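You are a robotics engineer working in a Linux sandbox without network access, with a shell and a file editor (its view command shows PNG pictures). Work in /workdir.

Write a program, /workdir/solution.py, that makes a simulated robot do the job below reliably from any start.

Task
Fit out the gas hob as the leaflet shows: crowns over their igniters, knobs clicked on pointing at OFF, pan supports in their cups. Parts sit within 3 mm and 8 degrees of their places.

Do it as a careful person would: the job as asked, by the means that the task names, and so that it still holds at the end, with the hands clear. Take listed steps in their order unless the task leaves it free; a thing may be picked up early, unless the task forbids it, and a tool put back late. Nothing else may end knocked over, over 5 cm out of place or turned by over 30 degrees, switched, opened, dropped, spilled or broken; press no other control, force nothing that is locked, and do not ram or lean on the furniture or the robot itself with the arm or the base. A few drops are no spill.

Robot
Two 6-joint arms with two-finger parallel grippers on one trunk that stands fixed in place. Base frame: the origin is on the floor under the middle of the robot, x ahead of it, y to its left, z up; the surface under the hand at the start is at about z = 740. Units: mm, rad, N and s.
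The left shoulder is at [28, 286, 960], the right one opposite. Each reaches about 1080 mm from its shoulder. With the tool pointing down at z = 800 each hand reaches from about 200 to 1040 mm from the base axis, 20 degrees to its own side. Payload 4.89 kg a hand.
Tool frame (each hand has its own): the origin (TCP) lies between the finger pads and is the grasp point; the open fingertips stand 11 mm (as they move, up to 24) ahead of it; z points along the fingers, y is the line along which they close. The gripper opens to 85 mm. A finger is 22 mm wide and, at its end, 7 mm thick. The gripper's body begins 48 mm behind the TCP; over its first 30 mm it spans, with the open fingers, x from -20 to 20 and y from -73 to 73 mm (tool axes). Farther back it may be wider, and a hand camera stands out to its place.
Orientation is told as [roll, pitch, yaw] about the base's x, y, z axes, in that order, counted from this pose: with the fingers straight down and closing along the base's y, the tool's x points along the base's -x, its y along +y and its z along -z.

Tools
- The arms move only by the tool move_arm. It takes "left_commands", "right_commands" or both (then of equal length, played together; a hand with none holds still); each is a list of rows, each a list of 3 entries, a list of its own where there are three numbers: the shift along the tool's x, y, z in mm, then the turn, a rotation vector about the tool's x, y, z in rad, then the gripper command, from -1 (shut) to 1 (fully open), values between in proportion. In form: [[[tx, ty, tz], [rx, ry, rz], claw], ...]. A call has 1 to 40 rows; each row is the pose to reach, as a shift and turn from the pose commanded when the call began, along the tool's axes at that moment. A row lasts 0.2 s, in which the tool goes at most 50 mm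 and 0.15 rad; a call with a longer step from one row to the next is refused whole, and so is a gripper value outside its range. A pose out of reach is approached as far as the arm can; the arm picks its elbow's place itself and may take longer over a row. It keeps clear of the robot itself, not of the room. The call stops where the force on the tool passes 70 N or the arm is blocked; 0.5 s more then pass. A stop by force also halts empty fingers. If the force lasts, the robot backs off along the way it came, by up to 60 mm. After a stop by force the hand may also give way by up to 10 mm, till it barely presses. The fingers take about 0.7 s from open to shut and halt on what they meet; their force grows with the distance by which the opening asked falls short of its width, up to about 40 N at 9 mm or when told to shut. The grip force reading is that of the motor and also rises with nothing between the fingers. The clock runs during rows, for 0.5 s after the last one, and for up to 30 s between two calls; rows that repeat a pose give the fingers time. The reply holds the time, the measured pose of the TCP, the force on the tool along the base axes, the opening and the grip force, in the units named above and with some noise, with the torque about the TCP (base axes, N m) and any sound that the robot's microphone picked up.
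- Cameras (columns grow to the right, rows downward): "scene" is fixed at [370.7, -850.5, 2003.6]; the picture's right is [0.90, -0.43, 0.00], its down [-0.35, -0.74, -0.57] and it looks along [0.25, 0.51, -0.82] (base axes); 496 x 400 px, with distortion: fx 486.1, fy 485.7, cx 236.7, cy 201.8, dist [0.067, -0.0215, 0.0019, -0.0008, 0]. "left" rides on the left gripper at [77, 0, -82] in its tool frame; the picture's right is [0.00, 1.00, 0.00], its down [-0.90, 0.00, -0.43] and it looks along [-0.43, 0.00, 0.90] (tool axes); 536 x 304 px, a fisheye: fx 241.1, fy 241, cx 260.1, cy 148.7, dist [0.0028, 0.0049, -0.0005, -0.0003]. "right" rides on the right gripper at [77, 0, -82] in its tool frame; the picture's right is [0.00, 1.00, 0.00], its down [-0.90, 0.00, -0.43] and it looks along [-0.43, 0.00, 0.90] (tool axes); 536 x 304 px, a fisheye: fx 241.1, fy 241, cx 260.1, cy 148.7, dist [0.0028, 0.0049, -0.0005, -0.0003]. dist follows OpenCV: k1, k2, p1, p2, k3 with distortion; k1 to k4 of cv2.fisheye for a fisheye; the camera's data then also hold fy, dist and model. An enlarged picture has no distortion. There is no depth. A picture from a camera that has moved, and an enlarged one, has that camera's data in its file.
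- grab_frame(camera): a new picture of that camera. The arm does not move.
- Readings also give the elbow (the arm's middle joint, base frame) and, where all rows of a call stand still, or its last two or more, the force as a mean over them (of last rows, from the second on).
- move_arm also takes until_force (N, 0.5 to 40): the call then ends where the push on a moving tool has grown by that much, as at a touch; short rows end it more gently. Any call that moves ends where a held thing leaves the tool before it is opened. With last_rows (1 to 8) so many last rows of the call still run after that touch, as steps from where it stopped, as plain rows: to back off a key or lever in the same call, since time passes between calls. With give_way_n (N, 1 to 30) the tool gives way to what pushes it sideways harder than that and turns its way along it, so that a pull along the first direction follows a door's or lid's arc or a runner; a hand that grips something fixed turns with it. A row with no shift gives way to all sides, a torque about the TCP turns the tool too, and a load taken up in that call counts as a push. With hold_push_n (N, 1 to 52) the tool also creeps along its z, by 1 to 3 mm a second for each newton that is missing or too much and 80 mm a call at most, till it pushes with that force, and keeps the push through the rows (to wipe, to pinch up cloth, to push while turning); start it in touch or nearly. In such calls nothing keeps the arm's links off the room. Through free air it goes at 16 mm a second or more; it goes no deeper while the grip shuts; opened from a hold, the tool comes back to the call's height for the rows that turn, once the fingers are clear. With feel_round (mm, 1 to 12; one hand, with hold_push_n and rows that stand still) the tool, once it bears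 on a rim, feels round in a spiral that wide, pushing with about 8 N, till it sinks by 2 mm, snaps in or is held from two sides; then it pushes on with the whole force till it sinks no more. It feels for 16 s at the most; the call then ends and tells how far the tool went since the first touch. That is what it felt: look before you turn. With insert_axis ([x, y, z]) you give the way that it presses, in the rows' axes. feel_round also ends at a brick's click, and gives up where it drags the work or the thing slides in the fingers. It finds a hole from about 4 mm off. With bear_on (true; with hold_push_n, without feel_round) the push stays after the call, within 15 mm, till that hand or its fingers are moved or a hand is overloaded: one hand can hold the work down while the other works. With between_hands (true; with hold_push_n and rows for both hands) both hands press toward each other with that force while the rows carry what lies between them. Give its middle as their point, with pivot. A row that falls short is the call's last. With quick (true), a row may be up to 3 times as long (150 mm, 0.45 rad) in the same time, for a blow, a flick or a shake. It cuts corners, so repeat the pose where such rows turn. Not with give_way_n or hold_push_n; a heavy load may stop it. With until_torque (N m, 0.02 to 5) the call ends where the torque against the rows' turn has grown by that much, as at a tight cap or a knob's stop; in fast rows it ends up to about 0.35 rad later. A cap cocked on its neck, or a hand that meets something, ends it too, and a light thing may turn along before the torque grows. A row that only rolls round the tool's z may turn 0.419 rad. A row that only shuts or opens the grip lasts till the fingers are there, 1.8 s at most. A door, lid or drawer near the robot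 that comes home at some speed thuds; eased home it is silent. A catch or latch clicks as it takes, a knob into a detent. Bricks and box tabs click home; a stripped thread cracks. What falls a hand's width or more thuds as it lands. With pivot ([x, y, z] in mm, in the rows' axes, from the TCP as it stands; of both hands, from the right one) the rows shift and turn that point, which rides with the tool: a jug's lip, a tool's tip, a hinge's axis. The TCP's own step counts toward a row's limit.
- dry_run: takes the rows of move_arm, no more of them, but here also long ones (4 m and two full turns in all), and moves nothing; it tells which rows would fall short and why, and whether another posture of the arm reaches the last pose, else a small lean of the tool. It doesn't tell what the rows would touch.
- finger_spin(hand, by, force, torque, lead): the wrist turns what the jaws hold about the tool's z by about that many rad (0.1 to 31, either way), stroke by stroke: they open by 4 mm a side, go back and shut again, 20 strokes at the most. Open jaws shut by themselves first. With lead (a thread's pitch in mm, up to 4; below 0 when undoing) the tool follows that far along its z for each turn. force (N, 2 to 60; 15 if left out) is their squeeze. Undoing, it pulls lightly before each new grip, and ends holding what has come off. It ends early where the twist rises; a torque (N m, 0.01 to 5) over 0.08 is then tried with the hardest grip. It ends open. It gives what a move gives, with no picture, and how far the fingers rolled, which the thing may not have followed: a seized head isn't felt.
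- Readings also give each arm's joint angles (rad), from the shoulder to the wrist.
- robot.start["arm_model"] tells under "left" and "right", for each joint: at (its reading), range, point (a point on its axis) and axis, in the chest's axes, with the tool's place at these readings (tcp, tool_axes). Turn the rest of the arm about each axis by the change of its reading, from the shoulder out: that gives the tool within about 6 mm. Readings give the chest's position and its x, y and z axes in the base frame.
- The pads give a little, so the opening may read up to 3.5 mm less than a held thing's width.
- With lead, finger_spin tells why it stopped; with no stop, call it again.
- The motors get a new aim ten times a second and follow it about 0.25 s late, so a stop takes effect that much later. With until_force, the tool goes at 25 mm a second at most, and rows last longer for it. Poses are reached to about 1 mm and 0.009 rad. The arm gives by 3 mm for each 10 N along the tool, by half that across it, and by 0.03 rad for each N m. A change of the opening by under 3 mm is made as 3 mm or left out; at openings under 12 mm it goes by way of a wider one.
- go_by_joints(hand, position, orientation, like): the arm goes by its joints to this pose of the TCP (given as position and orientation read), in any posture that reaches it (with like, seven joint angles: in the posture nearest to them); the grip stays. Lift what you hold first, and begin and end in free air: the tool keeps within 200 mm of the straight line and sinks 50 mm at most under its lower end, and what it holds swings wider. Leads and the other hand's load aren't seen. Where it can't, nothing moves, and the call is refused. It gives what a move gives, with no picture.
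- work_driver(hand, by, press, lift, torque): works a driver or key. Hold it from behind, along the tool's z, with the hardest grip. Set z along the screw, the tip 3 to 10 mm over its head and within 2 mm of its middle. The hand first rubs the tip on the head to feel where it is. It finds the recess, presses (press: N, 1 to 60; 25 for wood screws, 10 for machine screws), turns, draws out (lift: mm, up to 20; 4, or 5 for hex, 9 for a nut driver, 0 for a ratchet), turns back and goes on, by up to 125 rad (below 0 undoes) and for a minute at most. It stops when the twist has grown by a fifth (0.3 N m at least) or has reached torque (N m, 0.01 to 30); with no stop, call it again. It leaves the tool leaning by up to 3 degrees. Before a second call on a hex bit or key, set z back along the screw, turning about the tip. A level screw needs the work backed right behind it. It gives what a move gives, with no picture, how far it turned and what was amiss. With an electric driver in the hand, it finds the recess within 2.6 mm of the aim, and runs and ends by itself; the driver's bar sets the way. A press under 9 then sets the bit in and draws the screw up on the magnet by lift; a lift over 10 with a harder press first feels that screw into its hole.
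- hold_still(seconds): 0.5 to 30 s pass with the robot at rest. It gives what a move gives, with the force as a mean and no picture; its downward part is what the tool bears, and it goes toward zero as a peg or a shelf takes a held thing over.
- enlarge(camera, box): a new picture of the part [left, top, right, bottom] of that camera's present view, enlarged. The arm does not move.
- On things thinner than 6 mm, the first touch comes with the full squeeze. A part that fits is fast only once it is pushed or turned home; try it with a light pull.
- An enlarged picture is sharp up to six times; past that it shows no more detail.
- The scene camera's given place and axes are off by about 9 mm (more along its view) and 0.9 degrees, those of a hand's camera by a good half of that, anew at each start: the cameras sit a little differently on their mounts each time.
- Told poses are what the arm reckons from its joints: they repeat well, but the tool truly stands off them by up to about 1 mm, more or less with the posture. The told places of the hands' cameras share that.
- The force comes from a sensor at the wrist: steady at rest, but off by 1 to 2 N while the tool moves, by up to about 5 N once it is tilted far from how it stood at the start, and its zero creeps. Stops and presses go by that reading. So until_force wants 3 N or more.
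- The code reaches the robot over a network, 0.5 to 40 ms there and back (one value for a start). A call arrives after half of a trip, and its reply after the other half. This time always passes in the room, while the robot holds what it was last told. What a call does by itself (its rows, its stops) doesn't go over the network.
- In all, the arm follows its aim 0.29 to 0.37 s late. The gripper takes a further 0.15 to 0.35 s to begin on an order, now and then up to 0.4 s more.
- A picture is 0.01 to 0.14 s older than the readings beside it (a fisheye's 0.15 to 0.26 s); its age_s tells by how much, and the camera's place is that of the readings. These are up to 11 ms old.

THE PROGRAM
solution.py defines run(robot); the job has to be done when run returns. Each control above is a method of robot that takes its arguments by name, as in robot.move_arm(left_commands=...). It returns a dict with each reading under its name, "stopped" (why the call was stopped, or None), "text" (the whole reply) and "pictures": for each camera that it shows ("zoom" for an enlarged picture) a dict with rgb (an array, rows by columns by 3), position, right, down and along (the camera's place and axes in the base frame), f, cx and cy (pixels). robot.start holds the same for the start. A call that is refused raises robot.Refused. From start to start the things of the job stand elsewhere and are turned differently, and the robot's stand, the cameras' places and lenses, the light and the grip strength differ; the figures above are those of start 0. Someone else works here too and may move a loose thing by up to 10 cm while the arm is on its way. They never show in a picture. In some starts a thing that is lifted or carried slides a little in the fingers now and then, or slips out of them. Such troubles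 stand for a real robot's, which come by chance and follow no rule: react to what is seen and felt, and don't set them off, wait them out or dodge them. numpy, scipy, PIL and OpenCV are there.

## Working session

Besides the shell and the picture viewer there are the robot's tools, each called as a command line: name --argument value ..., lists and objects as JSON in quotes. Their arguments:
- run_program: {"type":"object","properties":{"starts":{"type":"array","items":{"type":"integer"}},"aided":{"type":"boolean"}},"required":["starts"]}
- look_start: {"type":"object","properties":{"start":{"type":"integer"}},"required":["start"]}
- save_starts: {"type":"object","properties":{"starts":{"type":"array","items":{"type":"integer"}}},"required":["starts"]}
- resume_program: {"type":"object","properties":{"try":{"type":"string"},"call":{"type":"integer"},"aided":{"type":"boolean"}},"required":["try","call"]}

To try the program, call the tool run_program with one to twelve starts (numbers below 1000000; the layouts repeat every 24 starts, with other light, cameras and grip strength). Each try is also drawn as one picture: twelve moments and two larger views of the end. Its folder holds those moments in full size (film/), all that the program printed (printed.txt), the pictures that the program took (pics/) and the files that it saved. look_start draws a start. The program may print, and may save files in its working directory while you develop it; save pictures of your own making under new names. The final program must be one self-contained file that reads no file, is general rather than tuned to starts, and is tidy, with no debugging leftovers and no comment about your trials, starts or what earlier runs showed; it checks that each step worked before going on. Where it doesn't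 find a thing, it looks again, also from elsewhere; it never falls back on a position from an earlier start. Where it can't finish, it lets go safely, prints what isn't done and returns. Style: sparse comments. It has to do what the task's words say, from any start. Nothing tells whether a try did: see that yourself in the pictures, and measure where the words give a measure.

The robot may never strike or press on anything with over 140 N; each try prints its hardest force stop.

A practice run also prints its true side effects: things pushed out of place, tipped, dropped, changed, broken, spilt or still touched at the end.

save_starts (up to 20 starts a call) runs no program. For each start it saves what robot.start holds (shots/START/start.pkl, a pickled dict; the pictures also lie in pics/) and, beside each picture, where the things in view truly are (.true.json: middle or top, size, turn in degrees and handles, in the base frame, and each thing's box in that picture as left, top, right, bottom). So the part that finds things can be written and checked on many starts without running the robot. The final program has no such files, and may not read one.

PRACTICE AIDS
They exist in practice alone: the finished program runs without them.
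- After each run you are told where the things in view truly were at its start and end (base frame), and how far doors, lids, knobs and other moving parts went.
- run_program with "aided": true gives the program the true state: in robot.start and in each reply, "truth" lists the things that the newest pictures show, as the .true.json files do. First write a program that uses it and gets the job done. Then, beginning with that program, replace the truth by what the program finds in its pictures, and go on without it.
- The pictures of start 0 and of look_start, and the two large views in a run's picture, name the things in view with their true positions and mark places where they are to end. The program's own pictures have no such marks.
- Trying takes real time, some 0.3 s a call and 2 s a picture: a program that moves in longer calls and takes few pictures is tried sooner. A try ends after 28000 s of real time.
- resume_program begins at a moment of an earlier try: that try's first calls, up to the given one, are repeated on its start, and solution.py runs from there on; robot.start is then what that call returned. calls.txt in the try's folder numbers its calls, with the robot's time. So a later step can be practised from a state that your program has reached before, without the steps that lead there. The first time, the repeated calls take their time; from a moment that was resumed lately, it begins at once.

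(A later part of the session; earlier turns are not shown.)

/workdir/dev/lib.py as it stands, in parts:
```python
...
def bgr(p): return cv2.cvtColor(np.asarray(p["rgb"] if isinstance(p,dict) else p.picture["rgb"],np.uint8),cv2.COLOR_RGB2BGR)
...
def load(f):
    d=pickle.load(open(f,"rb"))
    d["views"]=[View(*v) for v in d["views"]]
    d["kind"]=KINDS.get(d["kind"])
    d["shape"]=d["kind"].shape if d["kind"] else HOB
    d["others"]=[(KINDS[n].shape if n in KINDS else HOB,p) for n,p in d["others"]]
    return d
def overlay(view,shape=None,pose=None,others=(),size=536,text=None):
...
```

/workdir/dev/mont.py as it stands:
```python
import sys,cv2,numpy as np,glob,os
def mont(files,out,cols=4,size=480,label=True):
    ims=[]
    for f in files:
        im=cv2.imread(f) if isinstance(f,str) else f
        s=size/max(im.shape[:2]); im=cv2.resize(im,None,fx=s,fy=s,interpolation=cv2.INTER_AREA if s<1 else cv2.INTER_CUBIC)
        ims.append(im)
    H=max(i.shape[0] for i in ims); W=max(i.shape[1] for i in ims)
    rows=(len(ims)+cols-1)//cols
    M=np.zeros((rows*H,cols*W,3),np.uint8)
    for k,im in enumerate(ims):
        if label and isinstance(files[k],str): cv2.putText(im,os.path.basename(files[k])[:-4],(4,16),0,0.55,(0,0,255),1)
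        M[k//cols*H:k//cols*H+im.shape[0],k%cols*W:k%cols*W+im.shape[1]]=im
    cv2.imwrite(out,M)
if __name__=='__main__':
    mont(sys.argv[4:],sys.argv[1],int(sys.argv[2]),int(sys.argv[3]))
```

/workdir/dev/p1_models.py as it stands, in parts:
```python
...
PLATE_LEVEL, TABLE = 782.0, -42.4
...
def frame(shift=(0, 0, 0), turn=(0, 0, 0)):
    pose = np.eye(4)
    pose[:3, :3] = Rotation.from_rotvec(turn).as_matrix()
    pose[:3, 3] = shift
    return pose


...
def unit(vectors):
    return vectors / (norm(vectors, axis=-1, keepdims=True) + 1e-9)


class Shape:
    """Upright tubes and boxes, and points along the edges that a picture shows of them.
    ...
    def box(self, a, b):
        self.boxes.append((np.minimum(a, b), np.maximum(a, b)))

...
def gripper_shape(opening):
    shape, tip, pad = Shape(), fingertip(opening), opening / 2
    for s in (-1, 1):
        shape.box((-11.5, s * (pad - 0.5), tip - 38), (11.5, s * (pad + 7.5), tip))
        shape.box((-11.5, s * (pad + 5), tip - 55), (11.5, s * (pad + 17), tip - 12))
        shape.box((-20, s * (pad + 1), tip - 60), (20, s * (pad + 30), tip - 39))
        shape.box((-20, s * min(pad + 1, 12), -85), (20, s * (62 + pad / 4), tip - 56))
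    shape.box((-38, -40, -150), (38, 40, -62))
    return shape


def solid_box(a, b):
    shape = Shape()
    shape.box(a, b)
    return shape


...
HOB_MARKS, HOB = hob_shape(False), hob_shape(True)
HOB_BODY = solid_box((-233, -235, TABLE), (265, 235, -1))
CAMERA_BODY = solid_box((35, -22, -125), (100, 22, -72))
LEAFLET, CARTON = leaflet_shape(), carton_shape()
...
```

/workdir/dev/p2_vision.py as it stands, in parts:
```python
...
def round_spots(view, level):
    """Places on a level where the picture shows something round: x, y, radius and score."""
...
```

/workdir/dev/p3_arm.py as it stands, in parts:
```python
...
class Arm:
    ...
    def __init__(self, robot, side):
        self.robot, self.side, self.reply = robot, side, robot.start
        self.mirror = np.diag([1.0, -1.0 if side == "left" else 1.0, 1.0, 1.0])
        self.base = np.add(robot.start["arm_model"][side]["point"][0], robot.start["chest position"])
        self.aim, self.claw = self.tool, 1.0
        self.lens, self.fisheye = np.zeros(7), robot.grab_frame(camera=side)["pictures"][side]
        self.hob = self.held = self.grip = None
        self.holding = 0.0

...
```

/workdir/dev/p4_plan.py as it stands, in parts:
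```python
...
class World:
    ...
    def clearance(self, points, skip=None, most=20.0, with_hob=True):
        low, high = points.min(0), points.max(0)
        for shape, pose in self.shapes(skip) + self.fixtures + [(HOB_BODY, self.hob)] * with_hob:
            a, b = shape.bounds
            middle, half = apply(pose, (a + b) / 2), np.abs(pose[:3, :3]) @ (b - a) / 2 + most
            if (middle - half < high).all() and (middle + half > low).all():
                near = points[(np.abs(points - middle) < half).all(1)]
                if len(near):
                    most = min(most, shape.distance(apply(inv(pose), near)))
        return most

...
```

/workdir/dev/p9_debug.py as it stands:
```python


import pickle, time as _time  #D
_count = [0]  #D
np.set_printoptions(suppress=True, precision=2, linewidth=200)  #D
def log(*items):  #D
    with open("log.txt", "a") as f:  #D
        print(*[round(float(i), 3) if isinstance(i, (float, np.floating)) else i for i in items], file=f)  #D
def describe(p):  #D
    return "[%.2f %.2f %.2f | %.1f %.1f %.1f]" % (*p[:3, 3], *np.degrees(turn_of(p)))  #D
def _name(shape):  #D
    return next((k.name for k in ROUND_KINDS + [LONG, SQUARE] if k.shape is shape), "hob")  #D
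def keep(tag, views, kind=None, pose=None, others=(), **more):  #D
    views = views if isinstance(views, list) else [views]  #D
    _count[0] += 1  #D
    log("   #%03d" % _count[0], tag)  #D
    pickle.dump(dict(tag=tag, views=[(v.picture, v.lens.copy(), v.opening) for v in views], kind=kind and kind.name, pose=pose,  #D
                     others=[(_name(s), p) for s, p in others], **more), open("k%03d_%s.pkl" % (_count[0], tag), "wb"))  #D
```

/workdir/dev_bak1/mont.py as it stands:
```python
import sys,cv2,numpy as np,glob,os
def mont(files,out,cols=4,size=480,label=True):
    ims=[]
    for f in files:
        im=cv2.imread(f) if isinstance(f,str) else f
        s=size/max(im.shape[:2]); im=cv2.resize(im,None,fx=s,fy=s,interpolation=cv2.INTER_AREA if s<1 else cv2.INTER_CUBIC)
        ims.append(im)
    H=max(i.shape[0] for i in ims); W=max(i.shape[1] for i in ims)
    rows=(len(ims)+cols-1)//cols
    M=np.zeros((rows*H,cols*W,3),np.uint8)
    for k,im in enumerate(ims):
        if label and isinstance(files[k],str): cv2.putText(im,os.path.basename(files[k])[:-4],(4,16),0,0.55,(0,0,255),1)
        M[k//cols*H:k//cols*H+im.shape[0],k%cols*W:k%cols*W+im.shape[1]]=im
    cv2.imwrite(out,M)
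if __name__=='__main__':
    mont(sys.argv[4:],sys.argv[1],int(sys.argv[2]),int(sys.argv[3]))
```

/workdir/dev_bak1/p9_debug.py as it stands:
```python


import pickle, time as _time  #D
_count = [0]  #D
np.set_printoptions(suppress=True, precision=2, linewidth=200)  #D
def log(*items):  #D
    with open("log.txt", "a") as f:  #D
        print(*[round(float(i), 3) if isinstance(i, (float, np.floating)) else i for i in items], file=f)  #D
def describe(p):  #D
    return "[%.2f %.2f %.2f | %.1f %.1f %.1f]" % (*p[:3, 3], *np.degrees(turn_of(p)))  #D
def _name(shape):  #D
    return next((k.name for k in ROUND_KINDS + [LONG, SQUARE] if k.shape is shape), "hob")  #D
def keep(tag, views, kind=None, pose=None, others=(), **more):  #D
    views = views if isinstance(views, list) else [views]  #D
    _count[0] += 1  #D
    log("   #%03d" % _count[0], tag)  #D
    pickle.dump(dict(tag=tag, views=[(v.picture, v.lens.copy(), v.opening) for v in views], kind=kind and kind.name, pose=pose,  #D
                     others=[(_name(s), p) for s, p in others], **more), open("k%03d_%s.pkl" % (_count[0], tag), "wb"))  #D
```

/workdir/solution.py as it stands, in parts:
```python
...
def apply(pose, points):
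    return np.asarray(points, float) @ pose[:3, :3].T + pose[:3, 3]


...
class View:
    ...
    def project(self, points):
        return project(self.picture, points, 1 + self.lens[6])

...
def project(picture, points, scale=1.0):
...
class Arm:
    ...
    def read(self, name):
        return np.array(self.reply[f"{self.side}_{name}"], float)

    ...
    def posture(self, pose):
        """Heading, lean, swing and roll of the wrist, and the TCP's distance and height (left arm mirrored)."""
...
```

View /workdir/v/a.png

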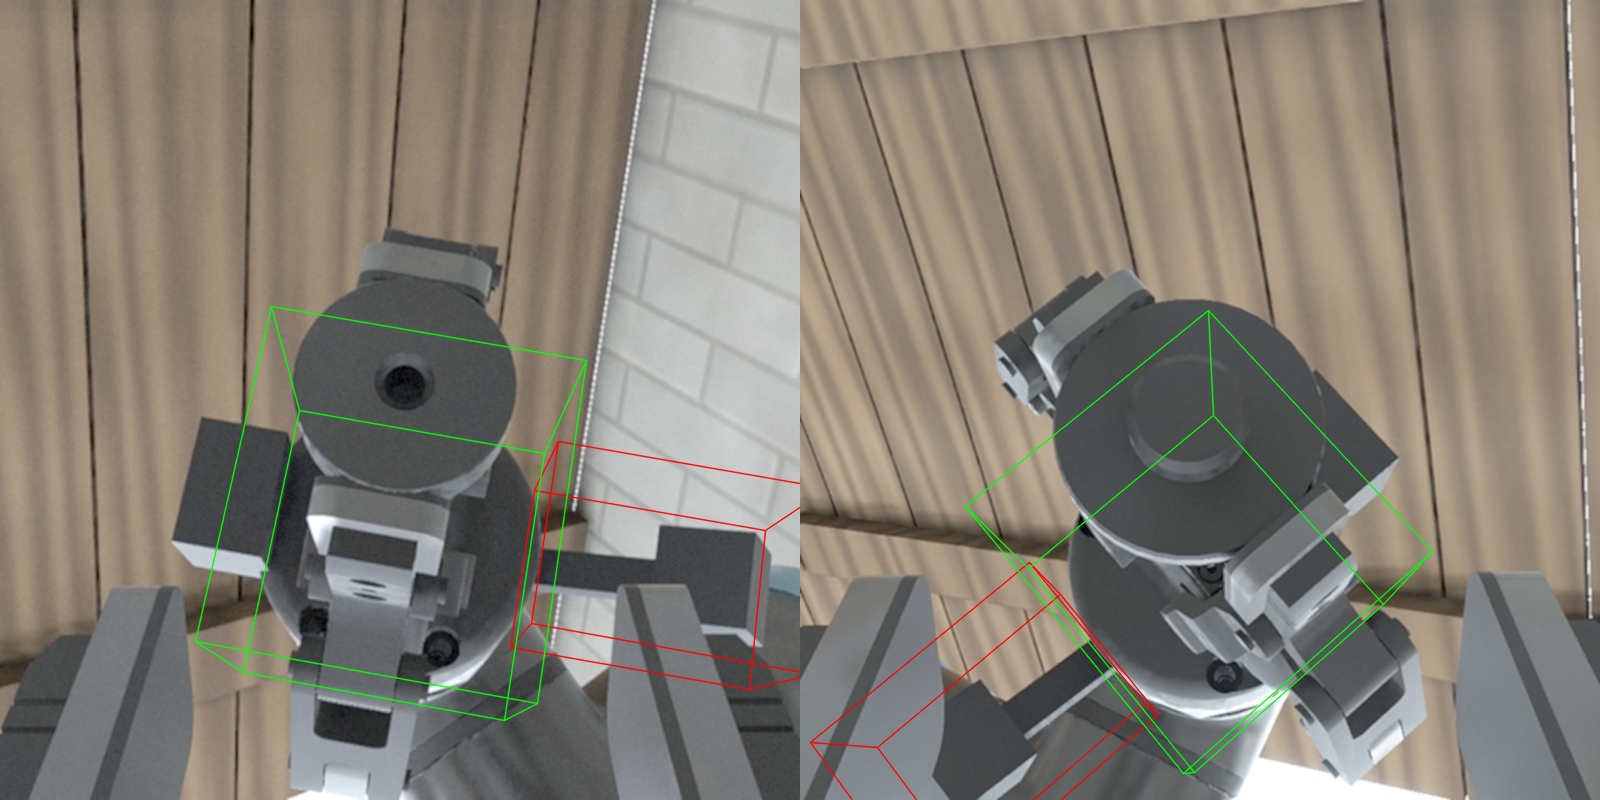

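```bash
cd /workdir; cat > dev/t1.py <<'E'
exec(open("/workdir/dev/lib.py").read())
from scipy.optimize import least_squares
V=[]
for g,t in ((30,31),(35,36)):
    V.append([load(glob.glob(f"/workdir/runs/020*/k{k:03d}_*")[0])["views"][0] for k in (g,t)])
for a,b in (((203,418),(517,372)),((172,541),(598,457))):
    f=lambda p: np.concatenate([T.project(apply(inv(T.pose)@G.tool,p))[0]*800/bgr(T).shape[0]-q for (G,T),q in zip(V,(a,b))])
    r=least_squares(f,[-60,0,-90]); print(r.x,r.fun)
E
python3 dev/t1.py
cat > dev/x2.py <<'E'


def run(robot):
    L = Arm(robot, "left")
    log(robot.start["text"][:900], L.posture(L.tool))
E
cat dev/p[1-4]_*.py dev/p9_debug.py dev/x2.py > solution.py
```

```text
[-37.168  -1.078 -19.742] [ 7.692  3.509  7.536 -4.746]
[ -82.591    2.582 -200.886] [-12.587  -5.739 -12.566   7.913]
```

resume_program --try "020_start1" --call 139 --aided true

```text
start 1: the program ran to its end; ended at 341 s after 1 calls; force stops 0; side effects: hob cap small is still touched; picture: runs/021_start1/film.png
truly, at the start (base frame, mm): small burner crown middle [731.0, -281.0, 750.0], turned -67.0 degrees; small burner cap middle [815.0, -293.0, 747.0], turned 5.0 degrees; medium burner crown middle [729.0, -364.0, 750.0], turned -125.0 degrees; medium burner cap middle [977.0, -388.0, 747.0], turned -2.0 degrees; large burner crown middle [788.0, -511.0, 750.0], turned 13.0 degrees; large burner cap middle [928.0, -534.0, 747.0], turned 127.0 degrees; knob bezel middle [899.0, -293.0, 744.0], turned -34.0 degrees; knob bezel middle [1086.0, -219.0, 744.0], turned 139.0 degrees; knob bezel middle [861.0, -370.0, 744.0], turned 163.0 degrees; long pan support middle [674.0, 402.0, 763.0], turned -85.0 degrees; square pan support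 middle [562.0, -383.0, 763.0], turned 165.0 degrees; hob knob middle [895.0, 304.0, 754.0], turned 118.0 degrees; hob knob middle [891.0, 362.0, 754.0], turned -85.0 degrees; hob knob middle [901.0, 516.0, 754.0], turned 20.0 degrees
truly, at the end (base frame, mm):
```

```bash
cd /workdir; cat runs/021_start1/log.txt | cut -c1-420; ls runs/021_start1/film | tail -3
```

```text
time: 341.0
left_position: [461.0, 555.5, 1051.9]
left_orientation: [0.0, -0.001, 0.651]
left_ft_force: [-0.1, 0.2, -0.1]
left_wrist_torque: [-0.05, -0.02, -0.01]
left_width: 84.6
left_grasp_force: 0.0
left_joint angles: [-0.648, -0.194, 0.0, 1.979, 1.785, 1.571, 0.002]
left_elbow: [-0.8, 365.1, 1377.1]
right_position: [558.5, -0.9, 1052.0]
right_orientation: [0.758, 0.342, 0.621]
right_ft_force: [0.0, -0.9, 0.0]
right_wrist_torque: [0.06, -0.08, -0.1]
right_width: 45.2
right_grasp_force: 38.3
right_joint angles: [0.272, 0.579, 0.0, 1.098, 1.08, 0.974, -0.401]
right_elbow: [282.1, -351.1, 1316.0]
right joints allow a turn about the tool's z of: [3.316, -2.618]
chest position: [0.1, -0.0, 960.1]
chest axes: [[1.0, 0.0, 0.0], [0.0, 1.0, 0.0], [0.0, 0.0, 1.0]] [ -0.65   0.    -0.     0.   401.4   91.8 ]
09_236s.png
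10_287s.png
11_341s.png
```

resume_program --try "020_start1" --call 149 --aided true

```text
start 1: the program ran to its end; ended at 370 s after 1 calls; force stops 0; side effects: none; picture: runs/022_start1/film.png
truly, at the start (base frame, mm): small burner crown middle [731.0, -281.0, 750.0], turned -67.0 degrees; small burner cap middle [815.0, -293.0, 747.0], turned 5.0 degrees; medium burner crown middle [729.0, -364.0, 750.0], turned -125.0 degrees; medium burner cap middle [977.0, -388.0, 747.0], turned -2.0 degrees; large burner crown middle [788.0, -511.0, 750.0], turned 13.0 degrees; large burner cap middle [928.0, -534.0, 747.0], turned 127.0 degrees; knob bezel middle [899.0, -293.0, 744.0], turned -34.0 degrees; knob bezel middle [1086.0, -219.0, 744.0], turned 139.0 degrees; knob bezel middle [861.0, -370.0, 744.0], turned 163.0 degrees; long pan support middle [674.0, 402.0, 763.0], turned -85.0 degrees; square pan support middle [562.0, -383.0, 763.0], turned 165.0 degrees; hob knob middle [895.0, 304.0, 754.0], turned 118.0 degrees; hob knob middle [891.0, 362.0, 754.0], turned -85.0 degrees; hob knob middle [901.0, 516.0, 754.0], turned 20.0 degrees
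truly, at the end (base frame, mm):
```

```bash
cd /workdir; head -12 runs/022_start1/log.txt | cut -c1-420; tail -1 runs/022_start1/log.txt; ls runs/022_start1/film | tail -3
```

```text
time: 370.2
left_position: [596.1, 437.3, 1031.3]
left_orientation: [0.066, 0.234, 0.112]
left_ft_force: [0.0, 0.3, 0.1]
left_wrist_torque: [-0.06, 0.0, 0.02]
left_width: 0.0
left_grasp_force: 2.0
left_joint angles: [-0.241, 0.232, 0.0, 1.557, 1.567, 1.665, -0.127]
left_elbow: [157.2, 437.1, 1374.1]
right_position: [457.2, -554.4, 1051.2]
right_orientation: [0.0, 0.003, -0.658]
right_ft_force: [-0.8, 0.1, -0.1]
stopped in row 25 (left hand): the held thing left the tool; the commanded pose is now the measured one [ -0.24  -0.22  -0.1   -0.13 524.78  71.2 ]
09_370s.png
10_370s.png
11_370s.png
```

```bash
cd /workdir; cat > dev/t1.py <<'E'
exec(open("/workdir/dev/lib.py").read())
ims=[]
for S in (0,1,2,3,12,7):
    p=pickle.load(open(f"/workdir/shots/{S}/start.pkl","rb"))["pictures"]["scene"]
    im=cv2.resize(bgr(p),None,fx=1.3,fy=1.3,interpolation=cv2.INTER_CUBIC)
    R=np.c_[p["right"],p["down"],p["along"]]
    def P(q):
        l=(np.array(q,float)-p["position"])@R
        return cv2.projectPoints(l[None],np.zeros(3),np.zeros(3),np.array([[p["f"],0,p["cx"]],[0,p["fy"],p["cy"]],[0,0,1]]),np.array(p["dist"]))[0].reshape(-1,2)*1.3
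    for y,c in ((800,(0,0,255)),(1000,(0,255,0)),(1200,(255,0,0)),(1400,(0,255,255))):
        pts=np.vstack([P((x,y,0)) for x in range(-200,1400,100)]+[P((1300,y,z)) for z in range(0,1400,100)])
        cv2.polylines(im,[pts.astype(np.int32)],False,c,1)
    cv2.putText(im,str(S),(5,20),0,0.7,(0,0,255),2)
    ims.append(im)
mont(ims,"/workdir/v/a.png",3,645)
E
python3 dev/t1.py
```

```text
(no output)
```

View /workdir/v/a.png

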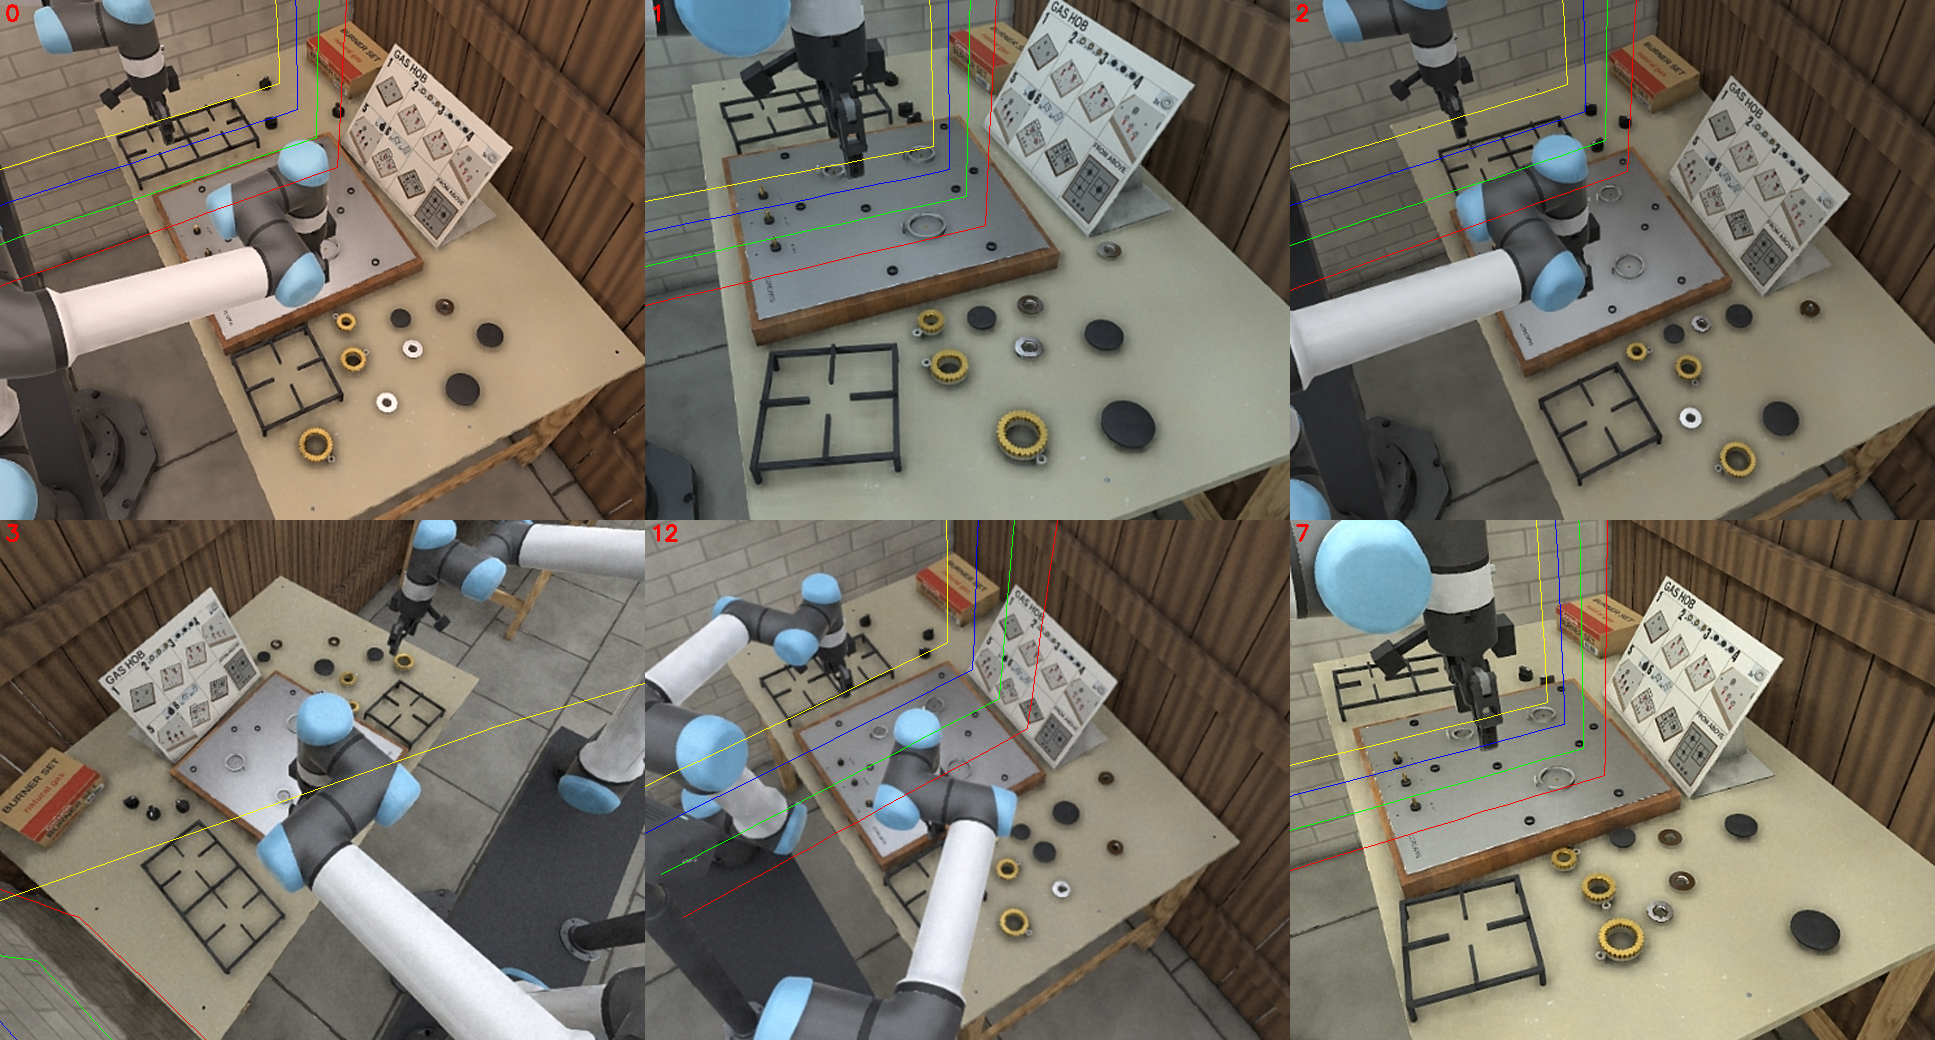

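```bash
cd /workdir; cat > dev/t1.py <<'E'
exec(open("/workdir/dev/lib.py").read())
import re
ims=[]
for run in ("014_start0","020_start1","015_start7","015_start9","015_start15","014_start12"):
    S=int(run.split("start")[1])
    L=[l for l in open(f"/workdir/runs/{run}/log.txt") if " lens " in l]
    n=[float(x) for x in re.findall(r"-?\d+\.?\d*(?:e-?\d+)?",L[-1])]
    hob=frame(n[7:10],(0,0,n[10]))
    print(run,n[7:11])
    best=None
    fs=sorted(glob.glob(f"/workdir/runs/{run}/k*_survey.pkl"))
    v=load(fs[0])["views"][0]
    im=cv2.resize(bgr(v),None,fx=1.2,fy=1.2,interpolation=cv2.INTER_CUBIC)
    def line(pts,c):
        l=apply(inv(v.pose)@hob,pts); l=l[unit(l)[:,2]>0.3]
        if len(l): cv2.polylines(im,[(v.project(l)*1.2).astype(np.int32)],False,c,1)
    for y,c in ((700,(0,0,255)),(800,(0,255,0))): line([(x,y,-782) for x in range(-1500,600,30)],c)
    line([(-260,y,TABLE) for y in range(-640,641,20)]+[(x,640,TABLE) for x in range(-260,560,20)],(255,0,0))
    ims.append(im)
mont(ims,"/workdir/v/a.png",3,643)
E
python3 dev/t1.py
```

```text
014_start0 [714.03, 14.4, 782.6, -0.002]
020_start1 [716.22, 15.43, 782.46, 0.001]
015_start7 [717.07, 64.19, 782.2, -0.001]
015_start9 [714.97, 14.71, 782.62, 0.001]
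015_start15 [715.9, -35.95, 782.78, 0.002]
014_start12 [564.91, 415.35, 781.6, -0.002]
```

View /workdir/v/a.png

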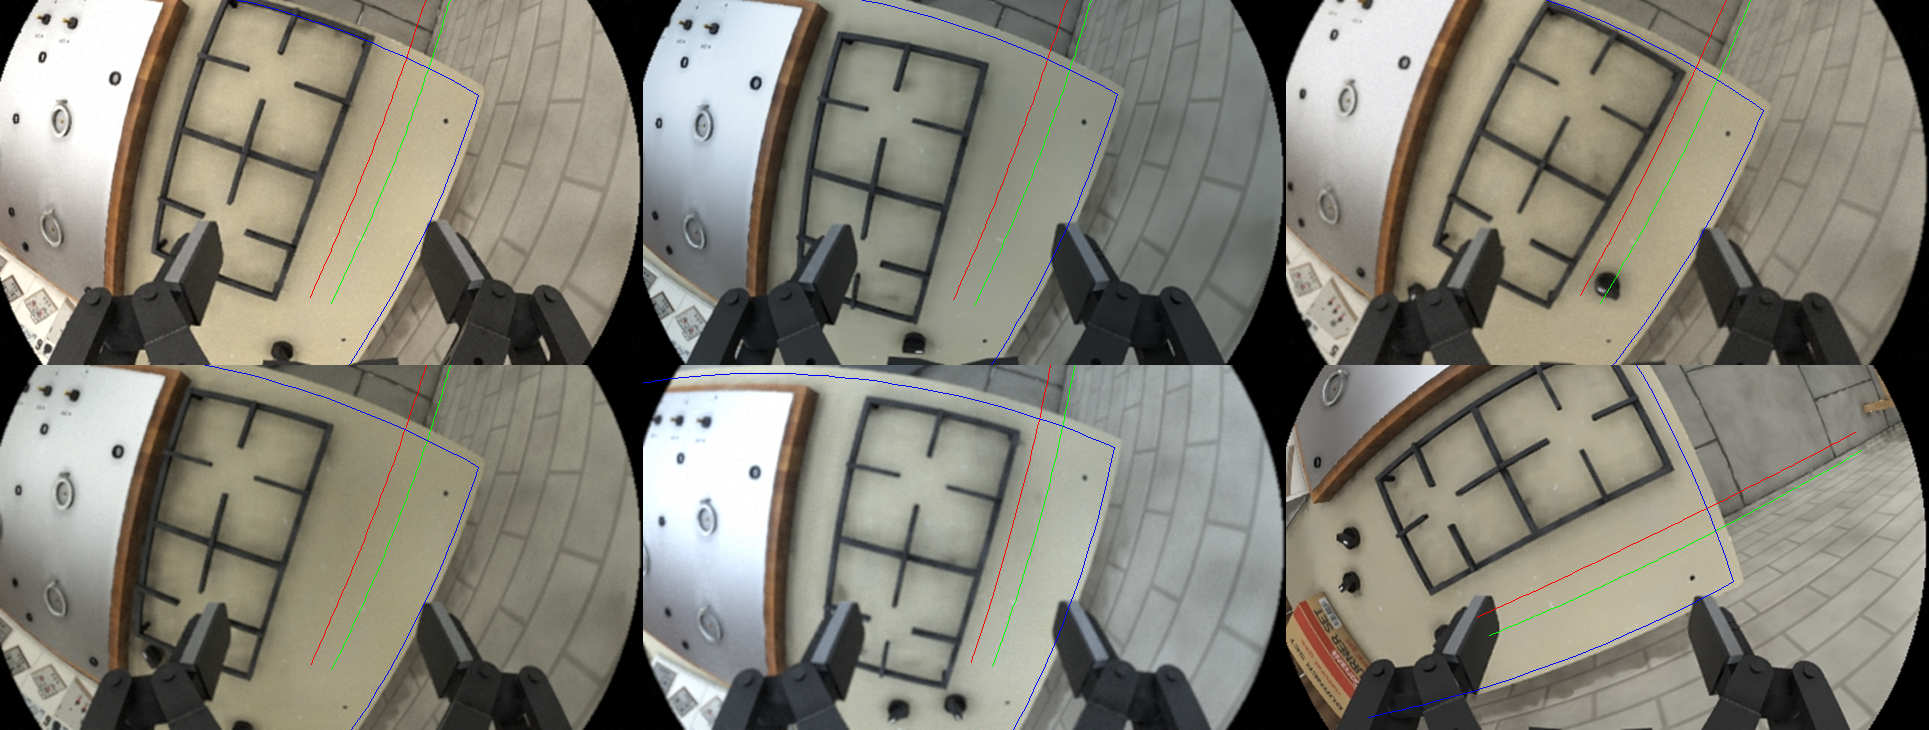

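```bash
cd /workdir; python3 - <<'E'
def sub(f, a, b):
    s=open(f).read(); assert s.count(a)==1,(a,s.count(a)); open(f,"w").write(s.replace(a,b))
p1="dev/p1_models.py"
sub(p1,'''def solid_box(a, b):
    shape = Shape()
    shape.box(a, b)
    return shape
''','''def solid_boxes(*corners):
    shape = Shape()
    for a, b in zip(corners[::2], corners[1::2]):
        shape.box(a, b)
    return shape
''')
sub(p1,"HOB_BODY = solid_box((-233, -235, TABLE), (265, 235, -1))","HOB_BODY = solid_boxes((-233, -235, TABLE), (265, 235, -1))\nSIDE_WALL = solid_boxes((-700, 760, TABLE), (600, 1000, 700))")
sub(p1,"CAMERA_BODY = solid_box((35, -22, -125), (100, 22, -72))","CAMERA_BODY = solid_boxes((35, -22, -125), (100, 22, -72), (-60, -18, -110), (-35, 18, -78))")
sub(p1,"shape.box((-38, -40, -150), (38, 40, -62))","shape.box((-38, -40, -150), (38, 40, -70))")
sub("dev/p4_plan.py","self.fixtures + [(HOB_BODY, self.hob)] * with_hob","self.fixtures + [(SIDE_WALL, self.hob)] + [(HOB_BODY, self.hob)] * with_hob")
E
cat > dev/t1.py <<'E'
exec(open("/workdir/dev/lib.py").read())
ims=[]
for f in sorted(glob.glob("/workdir/runs/020*/k*_lying.pkl"))+sorted(glob.glob("/workdir/runs/018*/k*_lying.pkl")):
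    d=load(f); ims.append(overlay(d["views"][1],size=380,text=os.path.basename(f)[:4]))
    t=min(d["truth"],key=lambda t:norm(np.array(t["centre"])-d["pose"][:3,3])); print(f[-14:],t["name"],t["centre"],t["yaw"],t["tilt"],t["size"],[ (round(x),round(y),r,round(float(s),2)) for x,y,r,s in round_spots(d["views"][0],d["level"]+TABLE+10) if np.hypot(x-t["centre"][0],y-t["centre"][1])<30])
mont(ims,"/workdir/v/a.png",5,380)
E
python3 dev/t1.py
```

```text
Traceback (most recent call last):
  File "/workdir/dev/t1.py", line 5, in <module>
    t=min(d["truth"],key=lambda t:norm(np.array(t["centre"])-d["pose"][:3,3])); print(f[-14:],t["name"],t["centre"],t["yaw"],t["tilt"],t["size"],[ (round(x),round(y),r,round(float(s),2)) for x,y,r,s in round_spots(d["views"][0],d["level"]+TABLE+10) if np.hypot(x-t["centre"][0],y-t["centre"][1])<30])
ValueError: min() iterable argument is empty
```

View /workdir/v/a.png

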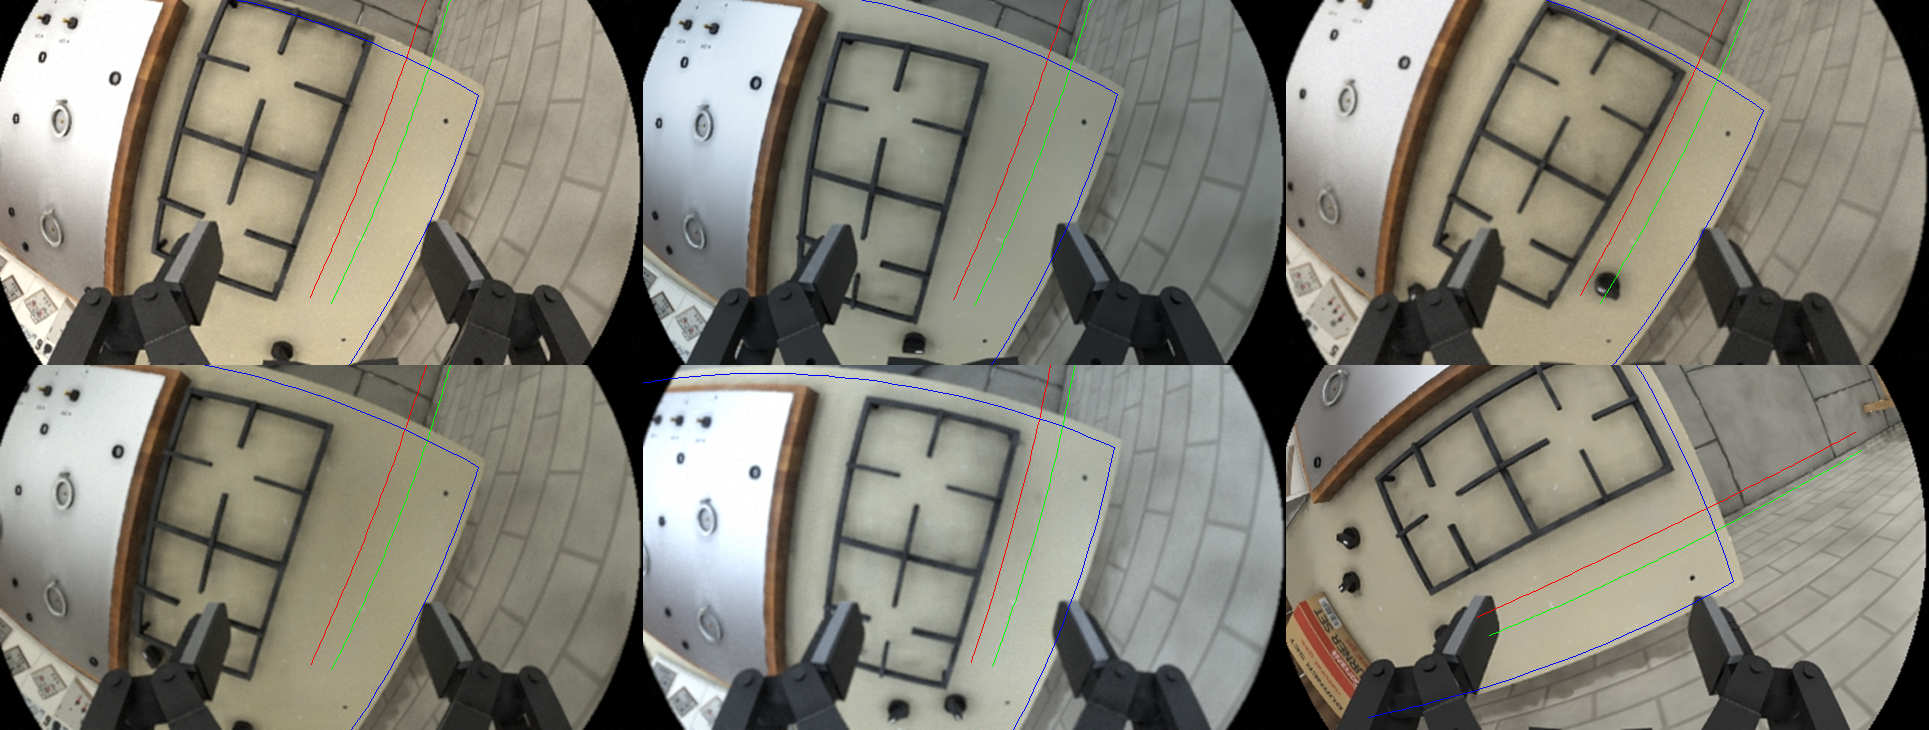

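```bash
cd /workdir; cat > dev/t1.py <<'E'
exec(open("/workdir/dev/lib.py").read())
ims=[]
for f in sorted(glob.glob("/workdir/runs/020*/k*_lying.pkl"))+sorted(glob.glob("/workdir/runs/018*/k*_lying.pkl")):
    d=load(f); ims.append(overlay(d["views"][1],size=380,text=os.path.basename(f)[:4]))
    c=d["pose"][:3,3]
    print(f[-14:],len(d["truth"]),c,[ (round(x),round(y),r,round(float(s),2)) for x,y,r,s in round_spots(d["views"][0],d["level"]+TABLE+10) if np.hypot(x-c[0],y-c[1])<40])
mont(ims,"/workdir/v/a.png",5,380)
E
python3 dev/t1.py
```

```text
k054_lying.pkl 0 [ 536.564 -544.678  767.856] [(535, -546, np.float64(19.0), 0.78)]
k055_lying.pkl 0 [ 536.564 -544.678  767.856] [(534, -544, np.float64(19.0), 0.78)]
k056_lying.pkl 0 [ 536.564 -544.678  767.856] [(536, -545, np.float64(19.0), 0.81)]
k057_lying.pkl 0 [535.875 575.322 760.056] [(536, 573, np.float64(17.0), 0.81)]
k058_lying.pkl 0 [535.875 575.322 760.056] [(536, 572, np.float64(17.0), 0.92)]
k059_lying.pkl 0 [535.875 575.322 760.056] [(539, 583, np.float64(17.0), 0.64)]
k060_lying.pkl 0 [ 675.542 -546.889  761.545] [(668, -545, np.float64(19.0), 0.71)]
k061_lying.pkl 0 [ 675.542 -546.889  761.545] [(669, -544, np.float64(19.0), 0.71)]
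k062_lying.pkl 0 [ 675.542 -546.889  761.545] [(669, -543, np.float64(19.0), 0.72)]
k063_lying.pkl 0 [682.129 581.912 760.882] []
k064_lying.pkl 0 [682.129 581.912 760.882] [(678, 585, np.float64(17.0), 0.4)]
k065_lying.pkl 0 [682.129 581.912 760.882] []
k043_lying.pkl 14 [583.354 576.867 761.36 ] [(576, 573, np.float64(19.0), 0.69)]
k044_lying.pkl 14 [583.354 576.867 761.36 ] [(579, 575, np.float64(19.0), 0.77)]
k045_lying.pkl 14 [583.354 576.867 761.36 ] [(577, 575, np.float64(19.0), 0.68)]
```

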